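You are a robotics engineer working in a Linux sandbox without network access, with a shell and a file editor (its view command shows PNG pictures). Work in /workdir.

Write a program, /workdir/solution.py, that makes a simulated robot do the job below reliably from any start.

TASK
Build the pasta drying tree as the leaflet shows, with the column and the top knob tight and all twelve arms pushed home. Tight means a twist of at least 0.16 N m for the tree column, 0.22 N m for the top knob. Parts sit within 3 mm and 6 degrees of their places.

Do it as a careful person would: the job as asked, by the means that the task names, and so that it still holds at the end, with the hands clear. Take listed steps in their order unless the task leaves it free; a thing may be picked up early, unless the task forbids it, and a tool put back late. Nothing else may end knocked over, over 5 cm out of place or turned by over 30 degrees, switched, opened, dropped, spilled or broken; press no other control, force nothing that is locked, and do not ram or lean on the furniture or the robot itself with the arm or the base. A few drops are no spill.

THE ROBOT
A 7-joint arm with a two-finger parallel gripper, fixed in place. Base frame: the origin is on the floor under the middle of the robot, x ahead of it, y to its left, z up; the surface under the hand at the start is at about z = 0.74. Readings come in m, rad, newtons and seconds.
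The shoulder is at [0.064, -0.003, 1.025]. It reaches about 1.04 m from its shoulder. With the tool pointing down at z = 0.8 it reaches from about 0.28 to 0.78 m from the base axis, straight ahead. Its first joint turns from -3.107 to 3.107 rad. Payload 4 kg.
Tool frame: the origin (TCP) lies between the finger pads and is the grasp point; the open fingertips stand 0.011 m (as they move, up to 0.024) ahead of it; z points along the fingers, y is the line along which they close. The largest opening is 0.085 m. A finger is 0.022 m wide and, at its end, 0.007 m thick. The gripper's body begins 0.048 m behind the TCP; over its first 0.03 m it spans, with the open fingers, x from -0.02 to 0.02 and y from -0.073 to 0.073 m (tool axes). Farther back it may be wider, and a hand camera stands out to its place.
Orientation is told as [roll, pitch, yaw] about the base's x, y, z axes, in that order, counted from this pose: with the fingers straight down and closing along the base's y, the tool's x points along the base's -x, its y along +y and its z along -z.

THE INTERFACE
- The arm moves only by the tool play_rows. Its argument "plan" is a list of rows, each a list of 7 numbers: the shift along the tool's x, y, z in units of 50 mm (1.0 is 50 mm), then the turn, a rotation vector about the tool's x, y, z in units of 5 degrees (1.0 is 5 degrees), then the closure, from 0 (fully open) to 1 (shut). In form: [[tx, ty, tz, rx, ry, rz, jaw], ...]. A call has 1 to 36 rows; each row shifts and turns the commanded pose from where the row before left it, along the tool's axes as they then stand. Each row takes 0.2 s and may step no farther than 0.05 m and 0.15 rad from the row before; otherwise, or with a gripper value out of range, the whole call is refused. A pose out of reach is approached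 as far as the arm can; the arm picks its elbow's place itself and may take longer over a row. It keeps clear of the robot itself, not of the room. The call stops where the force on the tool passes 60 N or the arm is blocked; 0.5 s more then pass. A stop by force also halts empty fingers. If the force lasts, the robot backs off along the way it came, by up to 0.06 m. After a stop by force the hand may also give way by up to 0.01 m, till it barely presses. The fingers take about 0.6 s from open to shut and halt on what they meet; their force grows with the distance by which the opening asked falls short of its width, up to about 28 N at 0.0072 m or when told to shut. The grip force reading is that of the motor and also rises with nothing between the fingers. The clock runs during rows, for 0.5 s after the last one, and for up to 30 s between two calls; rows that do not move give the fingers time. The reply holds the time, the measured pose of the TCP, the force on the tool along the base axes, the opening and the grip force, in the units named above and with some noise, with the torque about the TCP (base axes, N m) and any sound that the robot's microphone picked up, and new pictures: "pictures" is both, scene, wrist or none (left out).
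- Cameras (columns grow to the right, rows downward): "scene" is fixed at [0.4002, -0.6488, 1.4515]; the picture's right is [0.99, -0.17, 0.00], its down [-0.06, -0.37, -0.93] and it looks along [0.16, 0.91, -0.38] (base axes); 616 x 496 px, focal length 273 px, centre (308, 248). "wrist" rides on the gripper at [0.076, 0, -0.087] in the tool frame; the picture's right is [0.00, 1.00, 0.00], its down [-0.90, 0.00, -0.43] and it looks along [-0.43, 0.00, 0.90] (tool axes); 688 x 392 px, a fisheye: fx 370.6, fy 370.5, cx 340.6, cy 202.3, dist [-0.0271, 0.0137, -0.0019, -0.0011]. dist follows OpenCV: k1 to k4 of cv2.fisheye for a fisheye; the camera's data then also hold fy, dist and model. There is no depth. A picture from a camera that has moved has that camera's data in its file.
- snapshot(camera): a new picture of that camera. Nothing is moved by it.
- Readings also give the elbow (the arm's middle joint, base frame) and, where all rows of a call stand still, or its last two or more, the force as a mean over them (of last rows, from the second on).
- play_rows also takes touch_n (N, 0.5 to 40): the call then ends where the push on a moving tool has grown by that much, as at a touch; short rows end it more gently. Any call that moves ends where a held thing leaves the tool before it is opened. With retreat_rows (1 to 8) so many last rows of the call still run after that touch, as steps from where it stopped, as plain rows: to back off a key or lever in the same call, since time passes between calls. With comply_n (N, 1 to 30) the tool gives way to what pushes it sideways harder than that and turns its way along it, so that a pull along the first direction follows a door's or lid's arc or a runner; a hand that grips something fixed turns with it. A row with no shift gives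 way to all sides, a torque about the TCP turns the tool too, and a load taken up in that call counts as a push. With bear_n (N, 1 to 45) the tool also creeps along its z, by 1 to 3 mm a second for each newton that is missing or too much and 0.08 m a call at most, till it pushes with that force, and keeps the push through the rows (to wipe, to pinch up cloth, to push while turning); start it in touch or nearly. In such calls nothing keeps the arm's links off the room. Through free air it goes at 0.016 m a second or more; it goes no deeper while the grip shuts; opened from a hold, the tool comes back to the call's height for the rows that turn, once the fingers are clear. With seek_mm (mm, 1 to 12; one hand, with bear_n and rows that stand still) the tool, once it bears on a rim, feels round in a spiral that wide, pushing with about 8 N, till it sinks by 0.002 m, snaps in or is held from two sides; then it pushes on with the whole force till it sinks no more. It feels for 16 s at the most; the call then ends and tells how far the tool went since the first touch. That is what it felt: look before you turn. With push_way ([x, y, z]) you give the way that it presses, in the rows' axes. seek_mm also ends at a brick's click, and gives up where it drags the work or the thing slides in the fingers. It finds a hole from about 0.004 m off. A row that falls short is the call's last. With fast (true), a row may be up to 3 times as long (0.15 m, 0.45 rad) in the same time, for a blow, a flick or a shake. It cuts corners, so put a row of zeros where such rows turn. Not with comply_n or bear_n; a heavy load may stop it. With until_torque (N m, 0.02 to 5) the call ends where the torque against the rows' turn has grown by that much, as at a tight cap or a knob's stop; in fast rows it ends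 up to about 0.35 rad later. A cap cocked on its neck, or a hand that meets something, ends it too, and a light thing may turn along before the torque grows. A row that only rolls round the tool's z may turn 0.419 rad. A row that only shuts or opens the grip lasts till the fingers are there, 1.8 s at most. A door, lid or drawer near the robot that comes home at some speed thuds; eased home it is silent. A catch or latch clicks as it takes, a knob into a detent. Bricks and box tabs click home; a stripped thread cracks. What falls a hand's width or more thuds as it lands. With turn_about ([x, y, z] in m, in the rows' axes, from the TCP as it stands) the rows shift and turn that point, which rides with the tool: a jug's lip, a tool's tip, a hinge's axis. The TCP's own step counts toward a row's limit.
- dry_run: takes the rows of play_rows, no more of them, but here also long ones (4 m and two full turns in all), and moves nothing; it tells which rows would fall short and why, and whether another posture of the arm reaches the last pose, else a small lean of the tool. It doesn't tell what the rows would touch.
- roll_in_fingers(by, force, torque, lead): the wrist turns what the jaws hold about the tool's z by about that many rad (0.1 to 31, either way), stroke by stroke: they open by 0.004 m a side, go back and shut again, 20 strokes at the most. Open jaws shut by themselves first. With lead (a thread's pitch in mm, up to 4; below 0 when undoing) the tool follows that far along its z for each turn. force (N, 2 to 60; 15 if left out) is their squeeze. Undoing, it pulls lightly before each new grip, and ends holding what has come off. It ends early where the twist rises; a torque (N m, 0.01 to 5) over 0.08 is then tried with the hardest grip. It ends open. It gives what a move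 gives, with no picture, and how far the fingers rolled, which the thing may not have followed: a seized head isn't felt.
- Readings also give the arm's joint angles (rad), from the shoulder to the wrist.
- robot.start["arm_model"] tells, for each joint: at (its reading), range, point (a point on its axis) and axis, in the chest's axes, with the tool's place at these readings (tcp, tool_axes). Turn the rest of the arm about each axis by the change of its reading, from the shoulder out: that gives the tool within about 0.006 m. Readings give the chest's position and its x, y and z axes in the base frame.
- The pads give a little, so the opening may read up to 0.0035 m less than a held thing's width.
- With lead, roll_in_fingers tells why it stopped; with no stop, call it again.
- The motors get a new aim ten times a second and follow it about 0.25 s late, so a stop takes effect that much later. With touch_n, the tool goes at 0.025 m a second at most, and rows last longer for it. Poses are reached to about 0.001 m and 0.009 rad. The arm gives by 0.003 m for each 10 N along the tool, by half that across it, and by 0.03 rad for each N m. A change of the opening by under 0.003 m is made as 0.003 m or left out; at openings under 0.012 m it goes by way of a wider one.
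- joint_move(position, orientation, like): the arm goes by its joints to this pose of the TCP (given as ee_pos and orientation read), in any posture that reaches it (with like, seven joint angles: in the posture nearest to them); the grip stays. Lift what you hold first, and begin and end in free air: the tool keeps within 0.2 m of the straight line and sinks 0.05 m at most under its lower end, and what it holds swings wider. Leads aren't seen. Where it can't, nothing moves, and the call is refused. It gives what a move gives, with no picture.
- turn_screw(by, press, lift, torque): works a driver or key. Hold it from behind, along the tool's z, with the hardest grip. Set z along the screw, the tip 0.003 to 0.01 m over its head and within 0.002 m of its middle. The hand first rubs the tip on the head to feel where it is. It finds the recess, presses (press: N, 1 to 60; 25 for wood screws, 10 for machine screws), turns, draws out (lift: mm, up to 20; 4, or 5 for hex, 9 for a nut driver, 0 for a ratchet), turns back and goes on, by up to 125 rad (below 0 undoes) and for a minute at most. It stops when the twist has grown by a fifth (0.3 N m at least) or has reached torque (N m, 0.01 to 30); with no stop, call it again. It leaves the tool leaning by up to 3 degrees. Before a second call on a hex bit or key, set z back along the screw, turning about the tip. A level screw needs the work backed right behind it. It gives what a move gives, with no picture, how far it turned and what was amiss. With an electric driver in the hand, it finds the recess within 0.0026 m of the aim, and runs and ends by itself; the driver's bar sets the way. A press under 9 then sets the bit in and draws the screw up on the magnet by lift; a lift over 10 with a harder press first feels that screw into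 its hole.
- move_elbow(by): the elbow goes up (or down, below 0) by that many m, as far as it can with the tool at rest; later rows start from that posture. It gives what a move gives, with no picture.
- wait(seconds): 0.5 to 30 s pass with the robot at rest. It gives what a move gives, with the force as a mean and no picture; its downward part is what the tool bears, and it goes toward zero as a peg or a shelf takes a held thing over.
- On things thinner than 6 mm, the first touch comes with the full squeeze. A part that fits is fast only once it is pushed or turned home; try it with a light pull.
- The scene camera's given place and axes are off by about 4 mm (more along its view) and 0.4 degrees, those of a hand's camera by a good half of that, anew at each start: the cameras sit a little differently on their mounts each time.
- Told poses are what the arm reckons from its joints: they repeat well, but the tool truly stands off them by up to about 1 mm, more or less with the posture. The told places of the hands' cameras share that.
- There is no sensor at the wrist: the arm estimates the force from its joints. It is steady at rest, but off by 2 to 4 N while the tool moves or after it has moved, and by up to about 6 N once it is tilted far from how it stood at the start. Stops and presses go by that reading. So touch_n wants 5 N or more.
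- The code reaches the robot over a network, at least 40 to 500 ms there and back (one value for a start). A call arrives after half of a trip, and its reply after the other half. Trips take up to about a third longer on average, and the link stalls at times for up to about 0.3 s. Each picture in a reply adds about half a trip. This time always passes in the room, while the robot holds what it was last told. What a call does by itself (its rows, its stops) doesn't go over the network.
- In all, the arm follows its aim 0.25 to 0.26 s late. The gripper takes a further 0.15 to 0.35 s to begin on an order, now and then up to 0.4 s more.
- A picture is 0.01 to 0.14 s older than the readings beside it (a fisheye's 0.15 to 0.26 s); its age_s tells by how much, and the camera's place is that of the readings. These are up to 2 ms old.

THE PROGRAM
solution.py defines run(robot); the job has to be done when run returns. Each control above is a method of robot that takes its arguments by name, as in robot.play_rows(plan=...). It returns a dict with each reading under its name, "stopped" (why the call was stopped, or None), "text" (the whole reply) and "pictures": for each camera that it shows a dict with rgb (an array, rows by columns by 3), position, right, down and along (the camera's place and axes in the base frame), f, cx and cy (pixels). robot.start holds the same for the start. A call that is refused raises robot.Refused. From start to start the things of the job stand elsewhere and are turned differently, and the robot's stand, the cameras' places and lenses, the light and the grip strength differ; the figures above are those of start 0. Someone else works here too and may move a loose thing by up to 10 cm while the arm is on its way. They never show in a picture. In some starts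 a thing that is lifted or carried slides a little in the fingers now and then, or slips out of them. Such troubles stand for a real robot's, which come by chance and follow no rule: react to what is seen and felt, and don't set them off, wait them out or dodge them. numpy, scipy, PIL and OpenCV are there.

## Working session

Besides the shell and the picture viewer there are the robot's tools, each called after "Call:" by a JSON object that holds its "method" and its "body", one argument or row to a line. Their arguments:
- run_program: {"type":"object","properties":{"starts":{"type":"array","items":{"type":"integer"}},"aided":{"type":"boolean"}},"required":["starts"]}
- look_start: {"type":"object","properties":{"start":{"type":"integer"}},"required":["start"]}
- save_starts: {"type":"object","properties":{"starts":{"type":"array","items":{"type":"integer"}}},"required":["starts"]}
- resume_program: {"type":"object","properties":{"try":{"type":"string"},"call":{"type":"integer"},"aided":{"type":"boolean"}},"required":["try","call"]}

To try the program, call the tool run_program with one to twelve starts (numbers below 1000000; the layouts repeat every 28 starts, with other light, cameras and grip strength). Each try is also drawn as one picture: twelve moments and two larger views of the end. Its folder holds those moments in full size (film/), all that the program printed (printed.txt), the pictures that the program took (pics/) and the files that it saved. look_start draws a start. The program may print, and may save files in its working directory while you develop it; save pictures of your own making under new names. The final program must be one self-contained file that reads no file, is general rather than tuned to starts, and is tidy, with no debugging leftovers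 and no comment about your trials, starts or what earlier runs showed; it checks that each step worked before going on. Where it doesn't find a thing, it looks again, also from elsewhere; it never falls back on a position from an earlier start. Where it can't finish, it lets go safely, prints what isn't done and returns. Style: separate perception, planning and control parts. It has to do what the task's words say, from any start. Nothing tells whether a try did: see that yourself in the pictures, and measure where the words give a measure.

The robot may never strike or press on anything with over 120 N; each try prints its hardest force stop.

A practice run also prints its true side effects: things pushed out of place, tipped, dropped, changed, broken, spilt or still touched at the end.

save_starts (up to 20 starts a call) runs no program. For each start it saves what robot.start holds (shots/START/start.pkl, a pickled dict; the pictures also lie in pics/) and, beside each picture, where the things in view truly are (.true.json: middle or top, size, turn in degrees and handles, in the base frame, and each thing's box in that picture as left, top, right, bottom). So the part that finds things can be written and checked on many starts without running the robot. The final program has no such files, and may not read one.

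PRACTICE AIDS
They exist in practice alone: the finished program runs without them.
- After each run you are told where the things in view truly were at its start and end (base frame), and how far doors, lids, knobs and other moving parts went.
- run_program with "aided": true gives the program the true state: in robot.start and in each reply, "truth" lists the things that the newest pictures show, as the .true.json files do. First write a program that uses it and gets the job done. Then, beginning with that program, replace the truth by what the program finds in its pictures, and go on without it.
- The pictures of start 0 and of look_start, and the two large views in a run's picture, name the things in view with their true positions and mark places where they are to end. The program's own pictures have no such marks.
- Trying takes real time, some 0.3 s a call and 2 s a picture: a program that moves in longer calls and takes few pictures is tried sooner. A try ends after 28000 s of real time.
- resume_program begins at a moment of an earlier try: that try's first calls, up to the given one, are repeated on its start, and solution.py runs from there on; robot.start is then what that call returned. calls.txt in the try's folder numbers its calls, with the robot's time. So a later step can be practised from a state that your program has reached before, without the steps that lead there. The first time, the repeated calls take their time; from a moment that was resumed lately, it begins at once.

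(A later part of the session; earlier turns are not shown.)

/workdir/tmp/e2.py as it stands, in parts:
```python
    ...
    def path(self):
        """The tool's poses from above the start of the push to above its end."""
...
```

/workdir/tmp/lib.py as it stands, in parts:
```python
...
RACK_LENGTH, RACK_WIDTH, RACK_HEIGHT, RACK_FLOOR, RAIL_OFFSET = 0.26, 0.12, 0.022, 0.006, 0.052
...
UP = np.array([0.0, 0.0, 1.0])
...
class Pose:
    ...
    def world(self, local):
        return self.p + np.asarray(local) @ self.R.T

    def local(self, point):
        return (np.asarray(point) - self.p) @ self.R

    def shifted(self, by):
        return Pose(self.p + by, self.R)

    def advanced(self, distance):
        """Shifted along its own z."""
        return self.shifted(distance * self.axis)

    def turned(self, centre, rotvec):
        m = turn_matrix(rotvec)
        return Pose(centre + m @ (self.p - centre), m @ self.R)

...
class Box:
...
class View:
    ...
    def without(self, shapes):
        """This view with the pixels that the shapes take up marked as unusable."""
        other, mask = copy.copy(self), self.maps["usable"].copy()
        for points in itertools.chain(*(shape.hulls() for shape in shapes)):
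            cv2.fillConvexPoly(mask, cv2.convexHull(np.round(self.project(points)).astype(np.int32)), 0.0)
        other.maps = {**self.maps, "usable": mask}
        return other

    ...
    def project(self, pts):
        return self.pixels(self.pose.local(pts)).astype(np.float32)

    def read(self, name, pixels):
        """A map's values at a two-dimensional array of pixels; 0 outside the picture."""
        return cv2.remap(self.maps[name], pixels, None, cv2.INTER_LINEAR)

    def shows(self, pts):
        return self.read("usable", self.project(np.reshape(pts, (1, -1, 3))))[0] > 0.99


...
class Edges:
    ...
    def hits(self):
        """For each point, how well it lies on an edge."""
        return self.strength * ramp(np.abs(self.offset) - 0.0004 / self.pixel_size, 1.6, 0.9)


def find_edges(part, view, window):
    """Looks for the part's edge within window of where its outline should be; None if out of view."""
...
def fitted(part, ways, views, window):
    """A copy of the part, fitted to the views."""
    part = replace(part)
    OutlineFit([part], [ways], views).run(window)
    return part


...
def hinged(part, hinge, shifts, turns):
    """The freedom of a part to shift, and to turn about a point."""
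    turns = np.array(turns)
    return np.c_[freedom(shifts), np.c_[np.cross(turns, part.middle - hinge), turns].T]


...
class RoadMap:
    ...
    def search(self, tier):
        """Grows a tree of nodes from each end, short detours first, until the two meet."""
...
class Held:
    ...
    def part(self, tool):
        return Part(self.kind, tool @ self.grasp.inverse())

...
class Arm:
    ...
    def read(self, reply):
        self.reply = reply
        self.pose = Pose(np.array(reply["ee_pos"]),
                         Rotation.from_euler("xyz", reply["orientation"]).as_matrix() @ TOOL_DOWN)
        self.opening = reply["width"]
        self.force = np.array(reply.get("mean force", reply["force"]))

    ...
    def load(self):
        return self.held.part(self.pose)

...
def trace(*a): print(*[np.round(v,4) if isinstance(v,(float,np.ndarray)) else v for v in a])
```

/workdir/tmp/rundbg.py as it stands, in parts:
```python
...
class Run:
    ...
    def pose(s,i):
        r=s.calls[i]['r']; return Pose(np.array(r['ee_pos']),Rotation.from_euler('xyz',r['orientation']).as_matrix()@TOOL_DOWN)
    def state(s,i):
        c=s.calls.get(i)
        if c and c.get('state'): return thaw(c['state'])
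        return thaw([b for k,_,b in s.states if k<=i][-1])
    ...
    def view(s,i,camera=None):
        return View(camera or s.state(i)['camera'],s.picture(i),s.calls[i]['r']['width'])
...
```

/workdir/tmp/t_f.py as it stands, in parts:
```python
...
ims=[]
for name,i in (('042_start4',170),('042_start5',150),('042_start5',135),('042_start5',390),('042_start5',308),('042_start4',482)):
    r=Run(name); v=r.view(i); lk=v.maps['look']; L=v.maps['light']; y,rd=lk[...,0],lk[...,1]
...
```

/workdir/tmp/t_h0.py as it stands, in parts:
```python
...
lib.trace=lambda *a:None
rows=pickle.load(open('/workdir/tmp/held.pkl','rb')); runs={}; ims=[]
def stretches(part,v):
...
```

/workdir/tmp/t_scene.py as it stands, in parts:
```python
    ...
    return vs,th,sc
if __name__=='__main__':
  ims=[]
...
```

View /workdir/tmp/a.png

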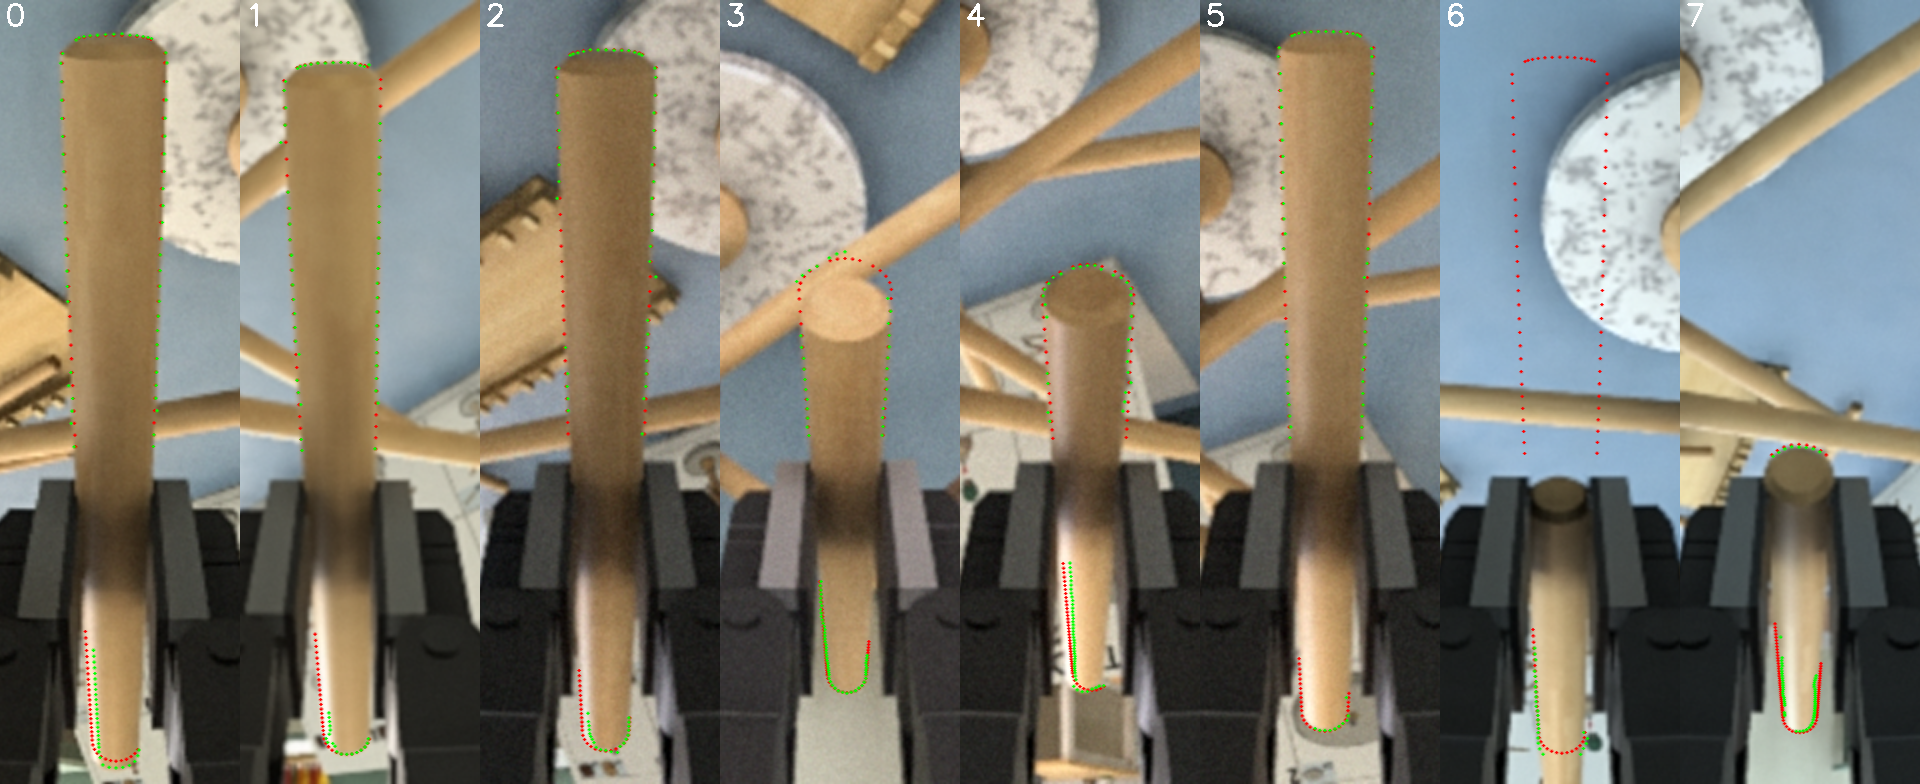

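```bash
cd /workdir && cat > tmp/t_lag.py <<'E'
import glob,re,sys,numpy as np
for f in sorted(glob.glob('/workdir/runs/0*/trace.txt')):
    if f.split('/')[-2]<sys.argv[1]: continue
    seq=[]; step=''
    for l in open(f):
        if 'STEP' in l: step=l.split('STEP fitting ')[-1].strip()[:19]
        m=re.search(r'press (\S+) at (\S+) F \[\s*(\S+)',l)
        if m: seq.append((float(m[1]),float(m[2])-float(m[1]),float(m[3])))
        elif seq and ('hanging' in l or 'TROUBLE' in l):
            print(f.split('/')[-2][:3],step.replace('of the ',''),' '.join(f"{d:g}:{g:.1f}/{F:.1f}" for d,g,F in seq[:16]),'=>',l.split('hanging')[-1].strip()[:10]); seq=[]
E
python3 tmp/t_lag.py 042
```

```text
042 arm 1 bottom 22.5:0.1/-0.7 14:0.5/-0.1 2.5:0.5/-0.3 -2.5:2.3/1.8 -6.5:6.2/6.5 3.5:0.8/-1.3 -5.5:4.8/5.8 -1.74:1.2/2.1 => 0.56 0.36 
042 arm 2 bottom 22.5:-0.1/-0.6 14:-0.1/1.3 2.5:-0.0/1.6 -2.5:1.3/4.4 -6.5:4.2/10.9 3.5:-0.4/0.1 -3.5:2.4/6.5 -2.08:1.0/4.9 => 0.86 -0.64
042 arm 3 bottom 22.5:0.7/1.0 14:0.6/-0.6 2.5:0.7/-0.4 -2.5:2.2/1.1 -6.5:6.0/5.4 3.5:0.3/-1.0 -5.5:5.0/4.5 -1.48:1.1/1.5 => 0.73 0.67 
042 arm 4 bottom 22.5:0.2/-1.2 14:0.2/1.1 2.5:0.4/0.4 -2.5:2.7/8.5 -0.83:1.2/4.5 => 0.98 0.49 
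042 arm 1 middle 22.5:0.0/0.8 14:-0.2/-0.7 2.5:-0.5/-1.5 -2.5:2.1/2.1 -1.4:1.0/1.2 => 0.73 -0.41
042 arm 2 middle 22.5:0.6/0.9 14:-0.2/-0.8 2.5:0.2/0.0 -2.5:0.8/2.8 -6.5:4.0/6.7 3.5:-0.1/-0.7 -5.5:3.7/6.5 -2.8:1.1/4.0 => 0.66 -1.45
042 arm 3 middle 22.5:0.1/-0.9 14:-0.5/-0.2 2.5:-0.3/0.7 -2.5:1.6/4.2 -1.92:1.0/4.2 => 0.93 -0.36
042 arm 4 middle 22.5:0.5/0.5 14:-0.5/-2.4 2.5:-0.5/-0.9 -2.5:1.3/3.1 -2.17:1.0/3.0 => 0.93 -1.61
042 arm 1 top hu 22.5:-0.2/1.0 14:2.5/4.3 22.5:0.1/-0.6 22.5:0.3/-1.3 14:3.7/6.9 22.5:-0.1/0.1 22.5:0.2/-0.3 14:1.9/2.8 22.5:0.4/0.3 22.5:0.3/-0.3 14:3.7/5.5 22.5:0.9/-0.3 22.5:0.3/0.4 14:1.4/2.1 2.5:0.8/-0.8 -2.5:2.1/1.4 => 0.65 0.11 
042 arm 2 top hu 22.5:-0.1/0.6 14:-0.2/-0.8 2.5:1.2/2.9 -2.5:2.4/6.1 -1.14:1.1/3.5 => 0.63 0.04 
042 arm 3 top hu 22.5:0.9/-0.5 14:1.0/2.0 2.5:1.9/4.4 22.5:0.5/2.2 22.5:0.2/2.4 14:0.8/-1.0 2.5:3.0/4.5 22.5:1.4/-0.3 22.5:1.1/-0.1 14:3.9/4.4 22.5:0.9/-0.2 22.5:1.3/0.1 14:1.4/-1.2 2.5:3.8/3.8 22.5:1.1/-0.3 22.5:1.0/-1.6 => 0.82 -0.69
042 arm 1 bottom 22.5:0.7/-2.6 14:0.8/2.7 22.5:0.1/2.0 22.5:0.2/2.1 14:0.3/1.4 2.5:0.5/-0.5 -2.5:1.0/3.8 -2.47:1.0/3.7 => 0.60 -0.33
042 arm 2 bottom 22.5:-0.1/0.7 14:-0.1/0.2 2.5:-0.3/0.2 -2.5:1.1/3.0 -6.5:3.8/8.7 3.5:0.1/-0.2 -3.5:2.1/4.7 -2.42:1.0/4.2 => 0.52 -0.36
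042 arm 3 bottom 22.5:0.1/-0.0 14:1.7/2.3 2.5:0.3/1.8 -2.5:2.1/6.6 -1.37:0.9/4.3 => 0.72 1.23 
042 arm 4 bottom 22.5:-0.5/0.9 14:-0.5/0.4 2.5:-0.4/-1.0 -2.5:2.0/5.0 -1.48:1.0/3.6 => 0.92 -0.11
042 arm 1 middle 22.5:-0.4/1.1 14:0.4/-1.6 2.5:-0.7/-1.1 -2.5:2.2/3.4 -1.32:1.0/3.3 => 0.71 -0.15
042 arm 2 middle 22.5:0.1/-1.1 14:0.2/-0.3 2.5:0.3/-1.4 -2.5:1.7/1.3 -6.5:3.1/4.6 3.5:0.1/-1.3 -5.5:3.0/6.2 -3.48:2.2/6.0 => 0.70 -0.47
042 arm 3 middle 22.5:0.3/1.1 14:0.3/0.0 2.5:-0.1/-0.8 -2.5:0.6/0.3 -6.5:4.2/5.8 3.5:-0.1/-0.4 -5.5:3.4/5.4 -3.13:1.1/2.9 => 0.73 -1.24
042 arm 4 middle 22.5:-0.5/1.0 14:-0.5/1.0 2.5:-0.8/-0.2 -2.5:0.3/1.3 -6.5:2.4/7.2 3.5:-0.2/-1.6 -5.5:2.5/6.5 -3.97:1.6/5.2 => 0.90 -0.81
042 arm 1 top hu 22.5:0.4/1.1 14:0.7/1.3 2.5:-0.5/-0.2 -2.5:1.2/2.5 -6.5:2.9/3.7 3.5:-0.1/-1.9 -5.5:2.9/5.1 -3.56:2.2/4.7 => 0.80 -0.60
042 arm 2 top hu 22.5:-0.1/0.1 14:1.0/2.9 22.5:-0.1/0.9 22.5:0.2/1.1 14:1.3/2.6 22.5:0.0/-0.3 22.5:0.2/0.1 14:1.3/0.7 2.5:-0.2/-0.4 -2.5:1.5/2.6 -6.5:2.5/5.6 3.5:-0.5/-0.1 -5.5:1.5/7.2 -4.95:1.6/7.0 => 0.84 -0.07
042 arm 3 top hu 22.5:0.2/0.9 14:-0.4/-1.4 2.5:0.0/-1.5 -2.5:1.8/4.3 -1.67:1.1/2.5 => 0.87 -0.53
044 arm 1 bottom 22.5:0.4/1.7 14:0.2/-0.9 2.5:-0.6/0.7 -2.5:2.0/4.8 -1.46:1.1/3.2 => 0.61 0.51 
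044 arm 2 bottom 22.5:0.2/0.0 14:2.5/4.2 22.5:-0.1/0.9 22.5:0.1/0.8 14:0.7/2.0 2.5:-0.7/-0.6 -2.5:1.1/1.5 -6.5:4.8/6.8 3.5:-0.9/-2.2 -5.5:3.9/5.7 -2.59:1.1/1.9 => 0.63 -0.86
044 arm 3 bottom 22.5:0.2/1.0 14:0.7/-1.4 2.5:0.4/-1.0 -2.5:2.0/2.3 -1.49:1.0/2.3 => 0.62 11.88
044 arm 3 bottom 2.5:6.7/8.3 => 0.72 -0.76
044 arm 4 bottom 22.5:0.0/1.8 14:0.9/3.3 22.5:-0.4/-0.4 22.5:-0.4/-0.4 14:-0.6/-1.1 2.5:-0.2/-0.5 -2.5:0.4/0.7 -6.5:3.5/7.6 3.5:-0.5/-2.0 -5.5:3.4/5.8 -3.1:1.0/1.9 => 0.74 -0.86
044 arm 1 middle 22.5:0.3/-1.7 14:-0.4/1.0 2.5:-0.3/1.3 -2.5:0.9/6.1 -2.62:1.0/5.9 => 0.74 -0.97
044 arm 2 middle 22.5:-0.1/-0.4 14:0.2/0.3 2.5:-0.6/1.6 -2.5:1.1/4.8 -2.42:1.0/4.8 => 0.66 -1.17
044 arm 3 middle 22.5:0.0/-0.1 14:1.0/1.8 2.5:0.0/-0.7 -2.5:1.8/3.0 -1.68:1.1/1.9 => 0.68 -0.39
044 arm 4 middle 22.5:0.3/1.1 14:0.0/-1.3 2.5:0.2/-1.3 -2.5:2.0/2.9 -1.54:1.0/1.2 => 0.94 -0.18
044 arm 1 top hu 22.5:-0.4/-0.8 14:-0.4/1.0 2.5:-0.2/1.2 -2.5:2.2/5.6 -1.34:1.0/4.6 => 0.78 0.15 
044 arm 2 top hu 22.5:-0.3/0.1 14:0.2/0.8 2.5:-0.1/0.5 -2.5:2.0/4.7 -1.49:1.1/3.3 => 0.79 0.17 
044 arm 3 top hu 22.5:-0.6/0.4 14:-0.2/0.4 2.5:-0.2/-0.2 -2.5:2.2/2.6 -6.5:3.8/4.6 3.5:-0.9/-1.0 -5.5:2.3/4.7 -4.18:2.7/4.6 => 0.70 -0.05
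044 arm 4 top hu 22.5:0.0/0.5 14:-0.0/1.5 2.5:0.2/-0.4 -2.5:1.5/2.5 -6.5:2.5/5.5 3.5:-0.2/-0.0 -5.5:3.4/5.2 -3.15:1.8/3.7 => 0.80 -1.31
044 arm 1 bottom 22.5:0.5/0.4 14:-0.3/-0.2 2.5:0.0/-1.1 -2.5:1.7/3.7 -1.84:1.0/3.8 => 0.60 -0.14
044 arm 2 bottom 22.5:0.0/0.2 14:-0.2/-0.3 2.5:-0.2/0.9 -2.5:2.5/5.7 -0.99:1.1/3.9 => 0.76 0.40 
044 arm 3 bottom 22.5:0.3/-0.3 14:0.8/1.2 2.5:0.6/1.1 -2.5:0.6/3.6 -6.5:4.4/9.4 3.5:0.4/-0.2 -3.5:1.6/3.2 -2.87:1.0/3.0 => 0.55 -0.38
044 arm 4 bottom 22.5:-0.0/-0.4 14:0.5/1.5 2.5:0.2/1.8 -2.5:1.3/5.9 -2.23:1.0/5.7 => 0.96 0.13 
044 arm 1 middle 22.5:-0.3/1.1 14:-0.4/-0.2 2.5:-0.6/0.1 -2.5:1.5/3.5 -2:1.0/3.5 => 0.80 -0.24
044 arm 2 middle 22.5:0.2/1.6 14:-0.4/-0.6 2.5:0.2/-0.4 -2.5:2.6/5.1 -0.9:1.0/2.5 => 0.92 0.20 
044 arm 3 middle 22.5:0.3/-0.4 14:-0.1/0.0 2.5:-0.5/-2.2 -2.5:0.2/-0.2 -6.5:2.4/4.0 3.5:-0.7/-3.1 -5.5:2.9/4.6 -3.65:1.2/3.1 => 0.70 -1.25
044 arm 4 middle 22.5:0.2/0.5 14:-0.5/-0.9 2.5:0.3/-0.9 -2.5:1.6/5.0 -1.85:1.1/3.3 => 0.97 -0.15
044 arm 1 top hu 22.5:-0.4/-0.5 14:0.0/-0.0 2.5:-0.8/-0.6 -2.5:1.4/3.8 -2.14:1.0/3.8 => 0.80 -0.78
044 arm 2 top hu 22.5:0.4/1.1 14:-0.6/0.2 2.5:-0.0/0.5 -2.5:1.3/3.0 -6.5:2.2/5.6 3.5:0.4/-0.0 -5.5:2.1/5.2 -4.36:2.1/4.8 => 0.90 -0.41
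044 arm 3 top hu 22.5:0.2/0.8 14:1.5/3.1 22.5:0.6/1.0 22.5:0.4/0.9 14:1.8/1.7 2.5:1.1/0.4 -2.5:1.9/3.8 -1.57:1.1/1.7 => 0.47 14.11
044 arm 3 top hu 2.5:5.3/9.5 => 0.74 2.49 
044 arm 4 top hu 22.5:0.1/-0.0 14:-0.5/-1.1 2.5:-0.7/-1.4 -2.5:2.2/3.1 -1.28:1.0/1.2 => 0.93 -0.06
047 arm 1 bottom 22.5:0.3/-0.0 14:0.1/1.6 2.5:-0.1/1.9 -2.5:2.7/8.2 -0.82:1.1/3.5 => 0.94 0.30 
047 arm 2 bottom 22.5:-0.3/1.0 14:0.2/0.4 2.5:-0.5/0.6 -2.5:2.5/4.1 -0.99:1.0/2.6 => 0.60 -0.29
047 arm 3 bottom 22.5:-0.1/-0.1 14:-0.5/0.1 2.5:-0.0/-0.4 -2.5:1.8/2.0 -6.5:5.2/9.3 3.5:-0.3/-1.2 -3.5:2.8/4.0 -1.73:1.1/3.0 => 0.84 -0.28
047 arm 4 bottom 22.5:0.6/1.9 14:0.0/-0.9 2.5:0.0/-1.6 -2.5:2.5/1.2 -6.5:5.2/7.6 3.5:-0.5/-0.9 -5.5:4.8/8.7 -1.67:1.2/1.0 => 0.80 -0.59
047 arm 1 middle 22.5:0.1/1.5 14:0.6/-1.0 2.5:0.2/-3.2 -2.5:4.8/2.6 1.3:1.1/-0.3 => 0.89 0.83 
047 arm 2 middle 22.5:-0.2/-1.5 14:-0.8/0.1 2.5:-0.2/0.2 -2.5:2.1/3.0 -6.5:4.8/6.5 3.5:-1.0/0.3 -5.5:4.4/6.1 -2.12:1.5/3.4 => 0.73 -0.53
047 arm 3 middle 22.5:-0.0/-0.5 14:-0.4/-0.3 2.5:-0.2/2.2 -2.5:1.9/5.2 -6.5:3.4/8.0 3.5:-0.5/0.6 -3.5:2.5/6.5 -1.98:1.1/4.3 => 0.94 -0.36
047 arm 4 middle 22.5:0.1/1.0 14:0.2/-1.6 2.5:-0.5/-0.7 -2.5:1.2/3.2 -2.28:1.0/3.2 => 0.92 -0.97
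047 arm 1 top hu 22.5:-0.2/0.6 14:0.1/0.1 2.5:-0.1/0.6 -2.5:1.8/6.5 -1.73:1.0/6.5 => 0.75 -0.58
047 arm 2 top hu 22.5:0.3/1.0 14:-0.3/-1.3 2.5:0.1/0.3 -2.5:1.2/2.5 -6.5:3.3/5.6 3.5:0.4/-1.0 -5.5:2.9/3.8 -3.59:2.2/2.6 => 0.93 -0.60
047 arm 3 top hu 22.5:-0.2/0.2 14:-0.3/2.3 2.5:1.6/4.7 22.5:-0.5/0.8 22.5:-0.5/1.2 14:-0.4/-0.9 2.5:0.7/1.8 -2.5:1.9/4.6 -6.5:3.0/4.8 3.5:-2.6/-5.3 -5.5:2.4/5.3 -4.1:1.9/6.0 => 0.94 0.03 
047 arm 4 top hu 22.5:1.6/2.9 14:0.2/-4.0 2.5:2.7/3.2 -2.5:2.9/3.3 -6.5:3.8/4.9 3.5:2.0/-1.0 -5.5:3.4/4.6 -3.09:2.5/2.2 => 0.38 5.67 
047 [543 1453s c90] STE 22.5:-0.2/0.3 14:-0.6/-1.5 2.5:-0.6/1.0 -2.5:2.2/5.2 -1.27:1.1/3.1 => 0.82 0.40 
047 arm 1 bottom 22.5:0.0/1.0 14:0.5/-0.2 2.5:-0.3/0.8 -2.5:1.0/3.2 -6.5:4.1/7.9 3.5:-0.7/-1.0 -5.5:3.3/6.9 -3.16:1.3/3.4 => 0.67 -1.13
047 arm 2 bottom 22.5:0.6/0.9 14:1.0/3.4 22.5:-0.3/-2.7 22.5:0.1/-2.4 14:-0.4/0.8 2.5:-0.7/1.2 -2.5:1.2/4.8 -2.27:1.0/4.8 => 0.72 -1.22
047 arm 3 bottom 22.5:-0.4/-0.3 14:-0.1/0.1 2.5:-0.2/1.7 -2.5:2.4/6.7 -1.08:1.0/4.7 => 0.60 -0.04
047 arm 4 bottom 22.5:0.5/1.0 14:0.4/0.1 2.5:-0.3/-0.6 -2.5:1.4/3.7 -2.09:1.0/3.9 => 0.58 -0.84
047 arm 1 middle 22.5:0.1/0.9 14:1.2/2.9 22.5:0.4/-0.5 22.5:0.5/-0.5 14:-0.1/0.7 2.5:0.0/1.5 -2.5:1.4/5.0 -2.11:1.1/4.1 => 0.65 -0.88
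047 arm 2 middle 22.5:0.1/-0.3 14:0.9/0.8 2.5:0.2/0.6 -2.5:1.4/4.0 -2.13:0.9/4.0 => 0.19 6.98 
047 arm 3 middle 22.5:-0.2/1.5 14:-0.6/-0.8 2.5:-0.5/-0.6 -2.5:0.7/2.9 -2.78:1.0/2.7 => 0.66 -0.86
047 arm 4 middle 22.5:0.2/1.4 14:0.3/-0.5 2.5:-0.0/-0.5 -2.5:1.2/2.7 -2.27:1.0/2.8 => 0.68 -0.54
047 arm 1 top hu 22.5:0.4/1.7 14:-0.1/-0.6 2.5:-0.1/-0.6 -2.5:1.2/1.0 -6.5:2.8/3.8 3.5:-0.2/-2.7 -5.5:2.9/3.7 -3.62:2.0/2.7 => 0.78 -1.02
047 arm 2 top hu 22.5:0.9/1.3 14:-0.3/1.0 2.5:-0.2/-0.3 -2.5:1.7/2.0 -6.5:2.9/5.1 3.5:0.1/-2.1 -5.5:3.4/5.0 -3.13:2.1/1.3 => 0.71 0.48 
047 arm 3 top hu 22.5:-0.3/0.9 14:-0.8/0.0 2.5:0.2/0.0 -2.5:1.2/4.8 -2.32:1.1/3.4 => 0.67 0.19 
047 arm 4 top hu 22.5:0.6/1.0 14:0.7/-0.9 2.5:2.3/4.8 22.5:0.3/-2.4 22.5:0.5/-0.2 14:0.3/1.7 2.5:2.5/5.2 22.5:0.2/-1.8 22.5:0.4/-0.4 14:0.4/0.2 2.5:2.4/4.0 22.5:0.3/-0.3 22.5:0.6/-1.0 14:0.9/1.4 2.5:2.5/6.0 22.5:-0.3/1.4 => 0.02 -0.28
047 arm 4 top hu 22.5:-0.0/-0.2 14:1.0/3.3 22.5:-0.2/-0.3 22.5:-0.2/0.1 14:0.8/4.9 22.5:-0.1/0.1 22.5:0.0/1.6 14:0.7/2.7 22.5:-0.5/-2.4 22.5:-0.4/-2.0 14:0.9/5.1 22.5:-1.0/-0.2 22.5:-0.5/-0.3 14:0.8/5.7 22.5:-1.2/0.5 22.5:-0.7/1.4 => 0.92 -0.15
```

```bash
cd /workdir && cat > tmp/t_h1.py <<'E'
import sys,re; sys.path.insert(0,'/workdir/tmp')
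from rundbg import *
lib.trace=lambda *a:None
rows=pickle.load(open('/workdir/tmp/held.pkl','rb')); runs={}; data=[]
def timber(sc): return [p for p in sc.mounted+sc.loose if p.kind.colour=='wood']+[Box(r.pose,r.half+RACK_HEIGHT*UP) for r in sc.racks]
def ends(part,v):
    e=find_edges(part,v,0)
    if e is None: return [np.nan]*3
    s=np.digitize(part.pose.local(e.points)[:,2],(0.002,0.158))
    return [e.hits[s==i].mean() if np.sum(s==i)>=6 else np.nan for i in range(3)]
def h0(e,tool,v,hs=0.0008,ts=0.02,ss=0.002):
    across=tool.R[:,1]; pads=tool.advanced(0.018).p; up=np.cross(across,e.pose.axis)
    return fitted(e,hinged(e,pads,[0.001*across,ss*e.pose.axis,hs*up],[ts*across,0.005*up]),[v],0.005)
for name,i,t,l,press in rows:
    if name<'042' or name=='042_start5' and i in(354,390,308) and False: continue
    r=runs.setdefault(name,Run(name)); st=r.state(i); tool=r.pose(i); e=st['held'].part(tool); v=r.view(i)
    data.append((name,i,t,e,tool,v,v.without(timber(st['scene']))))
if __name__=='__main__':
  for hs in (0.0008,0.0015):
    err=[]
    for name,i,t,e,tool,v,vm in data:
        f=h0(e,tool,vm,hs); sc=ends(f,vm); d=e.pose.local(f.middle)-(0,0,.08)
        if t is not None: err.append(d-t)
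        if np.nanmin(sc)<0.55 or abs(d[2])>0.0025 or np.isnan(sc[0]) and np.isnan(sc[2]): print(name,i,np.round(sc,2),(d*1e3).round(1),None if t is None else (t*1e3).round(1))
    print(hs,'err',np.mean(err,0)*1e3,np.std(err,0)*1e3, 'butt masked',np.mean([np.isnan(ends(d[3],d[6])[2]) for d in data]),'tip masked',np.mean([np.isnan(ends(d[3],d[6])[0]) for d in data]))
  for slide,tip,drop in [(s,0,0) for s in (3,-3,5,-5,8,-8,15,-15,40,-40)]+[(0,a,0) for a in (2,-2,4,-4,8,-8,15,-15)]+[(0,0,d) for d in (3,-3,6,-6)]:
    res=[]
    for name,i,t,e,tool,v,vm in data[::2]:
        ref=h0(e,tool,vm,0.0015)
        if np.nanmin(ends(ref,vm))<0.4: continue
        g=replace(ref,pose=ref.pose.turned(tool.advanced(0.018).p,np.radians(tip)*tool.R[:,1]).advanced(slide/1e3).shifted(drop/1e3*UP))
        f=h0(g,tool,vm,0.0015); ok=np.nanmin(ends(f,vm)+[1])>0.4; d=ref.pose.local(f.pose.p)*1e3
        res.append('rej' if not ok else 'good' if abs(d[2])<3 and np.hypot(d[0],d[1])<3.5 else 'BAD')
    print(slide,tip,drop,{k:res.count(k) for k in ('good','rej','BAD')})
E
python3 tmp/t_h1.py 2>&1 | grep -v Warn
```

```text
042_start5 308 [0.35 0.87 1.  ] [ 0.2  0.7 -0.1] [ 3.   0.6 -0.2]
044_start33 706 [ nan 0.98  nan] [-0.5  0.   0. ] [-1.  -0.1  0.1]
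047_start14 486 [0.75 0.54 0.99] [-0.6  2.5  1.2] None
047_start15 405 [0.33 0.28 0.  ] [ 0.4  0.5 -1.3] None
047_start15 512 [1.   0.87 1.  ] [0.2 1.1 2.6] None
047_start15 554 [ nan 0.92  nan] [-0.1  0.9  0.4] None
0.0008 err [-0.2047  0.2269 -0.3286] [0.9601 0.6804 0.8254] butt masked 0.1111111111111111 tip masked 0.04938271604938271
044_start33 706 [ nan 0.99  nan] [-0.6  0.   0. ] [-1.  -0.1  0.1]
047_start14 299 [0.77 0.55 1.  ] [-0.4  1.9 -0.3] None
047_start15 405 [0.36 0.31 0.  ] [ 1.2  0.5 -1. ] None
047_start15 512 [1.   0.87 1.  ] [0.2 1.1 2.6] None
047_start15 554 [ nan 0.92  nan] [-0.2  0.9  0.4] None
0.0015 err [ 0.0454  0.2263 -0.2589] [0.5945 0.6778 0.7701] butt masked 0.1111111111111111 tip masked 0.04938271604938271
3 0 0 {'good': 39, 'rej': 1, 'BAD': 0}
-3 0 0 {'good': 40, 'rej': 0, 'BAD': 0}
5 0 0 {'good': 37, 'rej': 3, 'BAD': 0}
-5 0 0 {'good': 35, 'rej': 0, 'BAD': 5}
8 0 0 {'good': 0, 'rej': 29, 'BAD': 11}
-8 0 0 {'good': 22, 'rej': 13, 'BAD': 5}
15 0 0 {'good': 0, 'rej': 11, 'BAD': 29}
-15 0 0 {'good': 0, 'rej': 36, 'BAD': 4}
40 0 0 {'good': 0, 'rej': 37, 'BAD': 3}
-40 0 0 {'good': 0, 'rej': 30, 'BAD': 10}
0 2 0 {'good': 39, 'rej': 1, 'BAD': 0}
0 -2 0 {'good': 39, 'rej': 1, 'BAD': 0}
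0 4 0 {'good': 32, 'rej': 7, 'BAD': 1}
0 -4 0 {'good': 34, 'rej': 4, 'BAD': 2}
0 8 0 {'good': 18, 'rej': 19, 'BAD': 3}
0 -8 0 {'good': 11, 'rej': 12, 'BAD': 17}
0 15 0 {'good': 0, 'rej': 38, 'BAD': 2}
0 -15 0 {'good': 0, 'rej': 10, 'BAD': 30}
0 0 3 {'good': 40, 'rej': 0, 'BAD': 0}
0 0 -3 {'good': 37, 'rej': 3, 'BAD': 0}
0 0 6 {'good': 37, 'rej': 1, 'BAD': 2}
0 0 -6 {'good': 31, 'rej': 8, 'BAD': 1}
```

```bash
cd /workdir && cat > tmp/t_h2.py <<'E'
from t_h1 import *
def bare(f,v,name='wood'):
    core=f.pose.world(np.outer(np.arange(0.004,0.157,0.001),UP)); px=v.project(core[None]); ok=v.shows(core)
    w=v.read('wood',px)[0]; t=v.read('table',px)[0]
    return ''.join(' ' if not o else 'T' if b>.5 else '.' if a>.5 else 'x' for o,a,b in zip(ok,w,t))
for name,i,t,e,tool,v,vm in data:
    f=h0(e,tool,vm,0.0015); s=bare(f,v)
    if 'x' in s or 'T' in s: print(name[-7:],i,'|'+s+'|')
E
cd tmp && python3 t_h2.py
```

```text
_start4 318 |.................................................................xxxxxxxxxxxxxx..........................................................................|
_start4 458 |.................................................................xxxxxxxxxxxxxxx.........................................................................|
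_start4 482 |..................................................................xxxxxx.................................................................................|
_start4 550 |.....................................................................xxxxxxxxxxxx........................................................................|
_start4 573 |................................................................................................xxxxxxxxxxxx.............................................|
_start5 244 |................................................................xxxxxxxxxxx..............................................................................|
_start5 267 |.......................................................................................xxx...............................................................|
_start5 289 |...........................................................................xx............................................................................|
_start5 354 |...........................................................................xxxxxx........................................................................|
_start5 406 |.....................................................................xxxxxxxxxxxxxx......................................................................|
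_start5 452 |..................................................................xxxxxxxxxxx............................................................................|
_start5 508 |.................................................................xxxxxxxxxxxxxx..........................................................................|
_start5 621 |...........................................................................xxxxxxxx......................................................................|
start31 252 |.................................................................xxxxxxxx................................................................................|
start31 370 |.....................................................................................xxxxxxxxx...........................................................|
start31 449 |........................................................................xxxxxxxx.........................................................................|
start31 470 |..................................................................xxxxxxxx...............................................................................|
start33 384 |.........................................................................xx..............................................................................|
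start33 467 |.................................................................xxxxxxxxxxxxx...........................................................................|
start33 509 |.................................................................xxxxxxxxxxx.............................................................................|
start10 168 |.............................................................xxxxxxxxxxxxxx..............................................................................|
_start8 319 |............................................................xxxxxxxxxxxxxxxxxx...........................................................................|
start14 277 |..........................................................................x..x...........................................................................|
start14 365 |............................................................................x............................................................................|
start14 389 |....................................................................x..x.xx..............................................................................|
start14 413 |....................................................................xxxxxxx..............................................................................|
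start14 433 |......................................................................x..................................................................................|
start14 593 |........................................................................xxxxxx...........................................................................|
start15 299 |...................................................................xxxxxxxxxxxxxxx.......................................................................|
start15 321 |..................................................................xxxxxxxxxxxxx..........................................................................|
start15 343 |................................................................xxxxxxxxxxxxx............................................................................|
start15 363 |..................................................................xxxxxxxxxxxxxx.........................................................................|
start15 405 |..............................................................................xxx........xTTTTTTTTTx......xTTTTTTTTTTTTTTTTTTxxxxxxxxxxxxxxxxxxxxxTTTTTTT|
start15 451 |.................................................................xxxxxxxxxxxxx...........................................................................|
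start15 471 |..........................................................................xxxxxxxxxx.....................................................................|
start15 512 |..........................................................................................xxxxxxxxxxxx...................................................|
start15 534 |..............................................................................................xxxxxxxxxxxxxxx............................................|
start15 554 |                                                                                      ......................................xxxxxxxxxxxxxxxxxx...........|
start15 621 |..................................................................xxxxxxxxxx.............................................................................|
```

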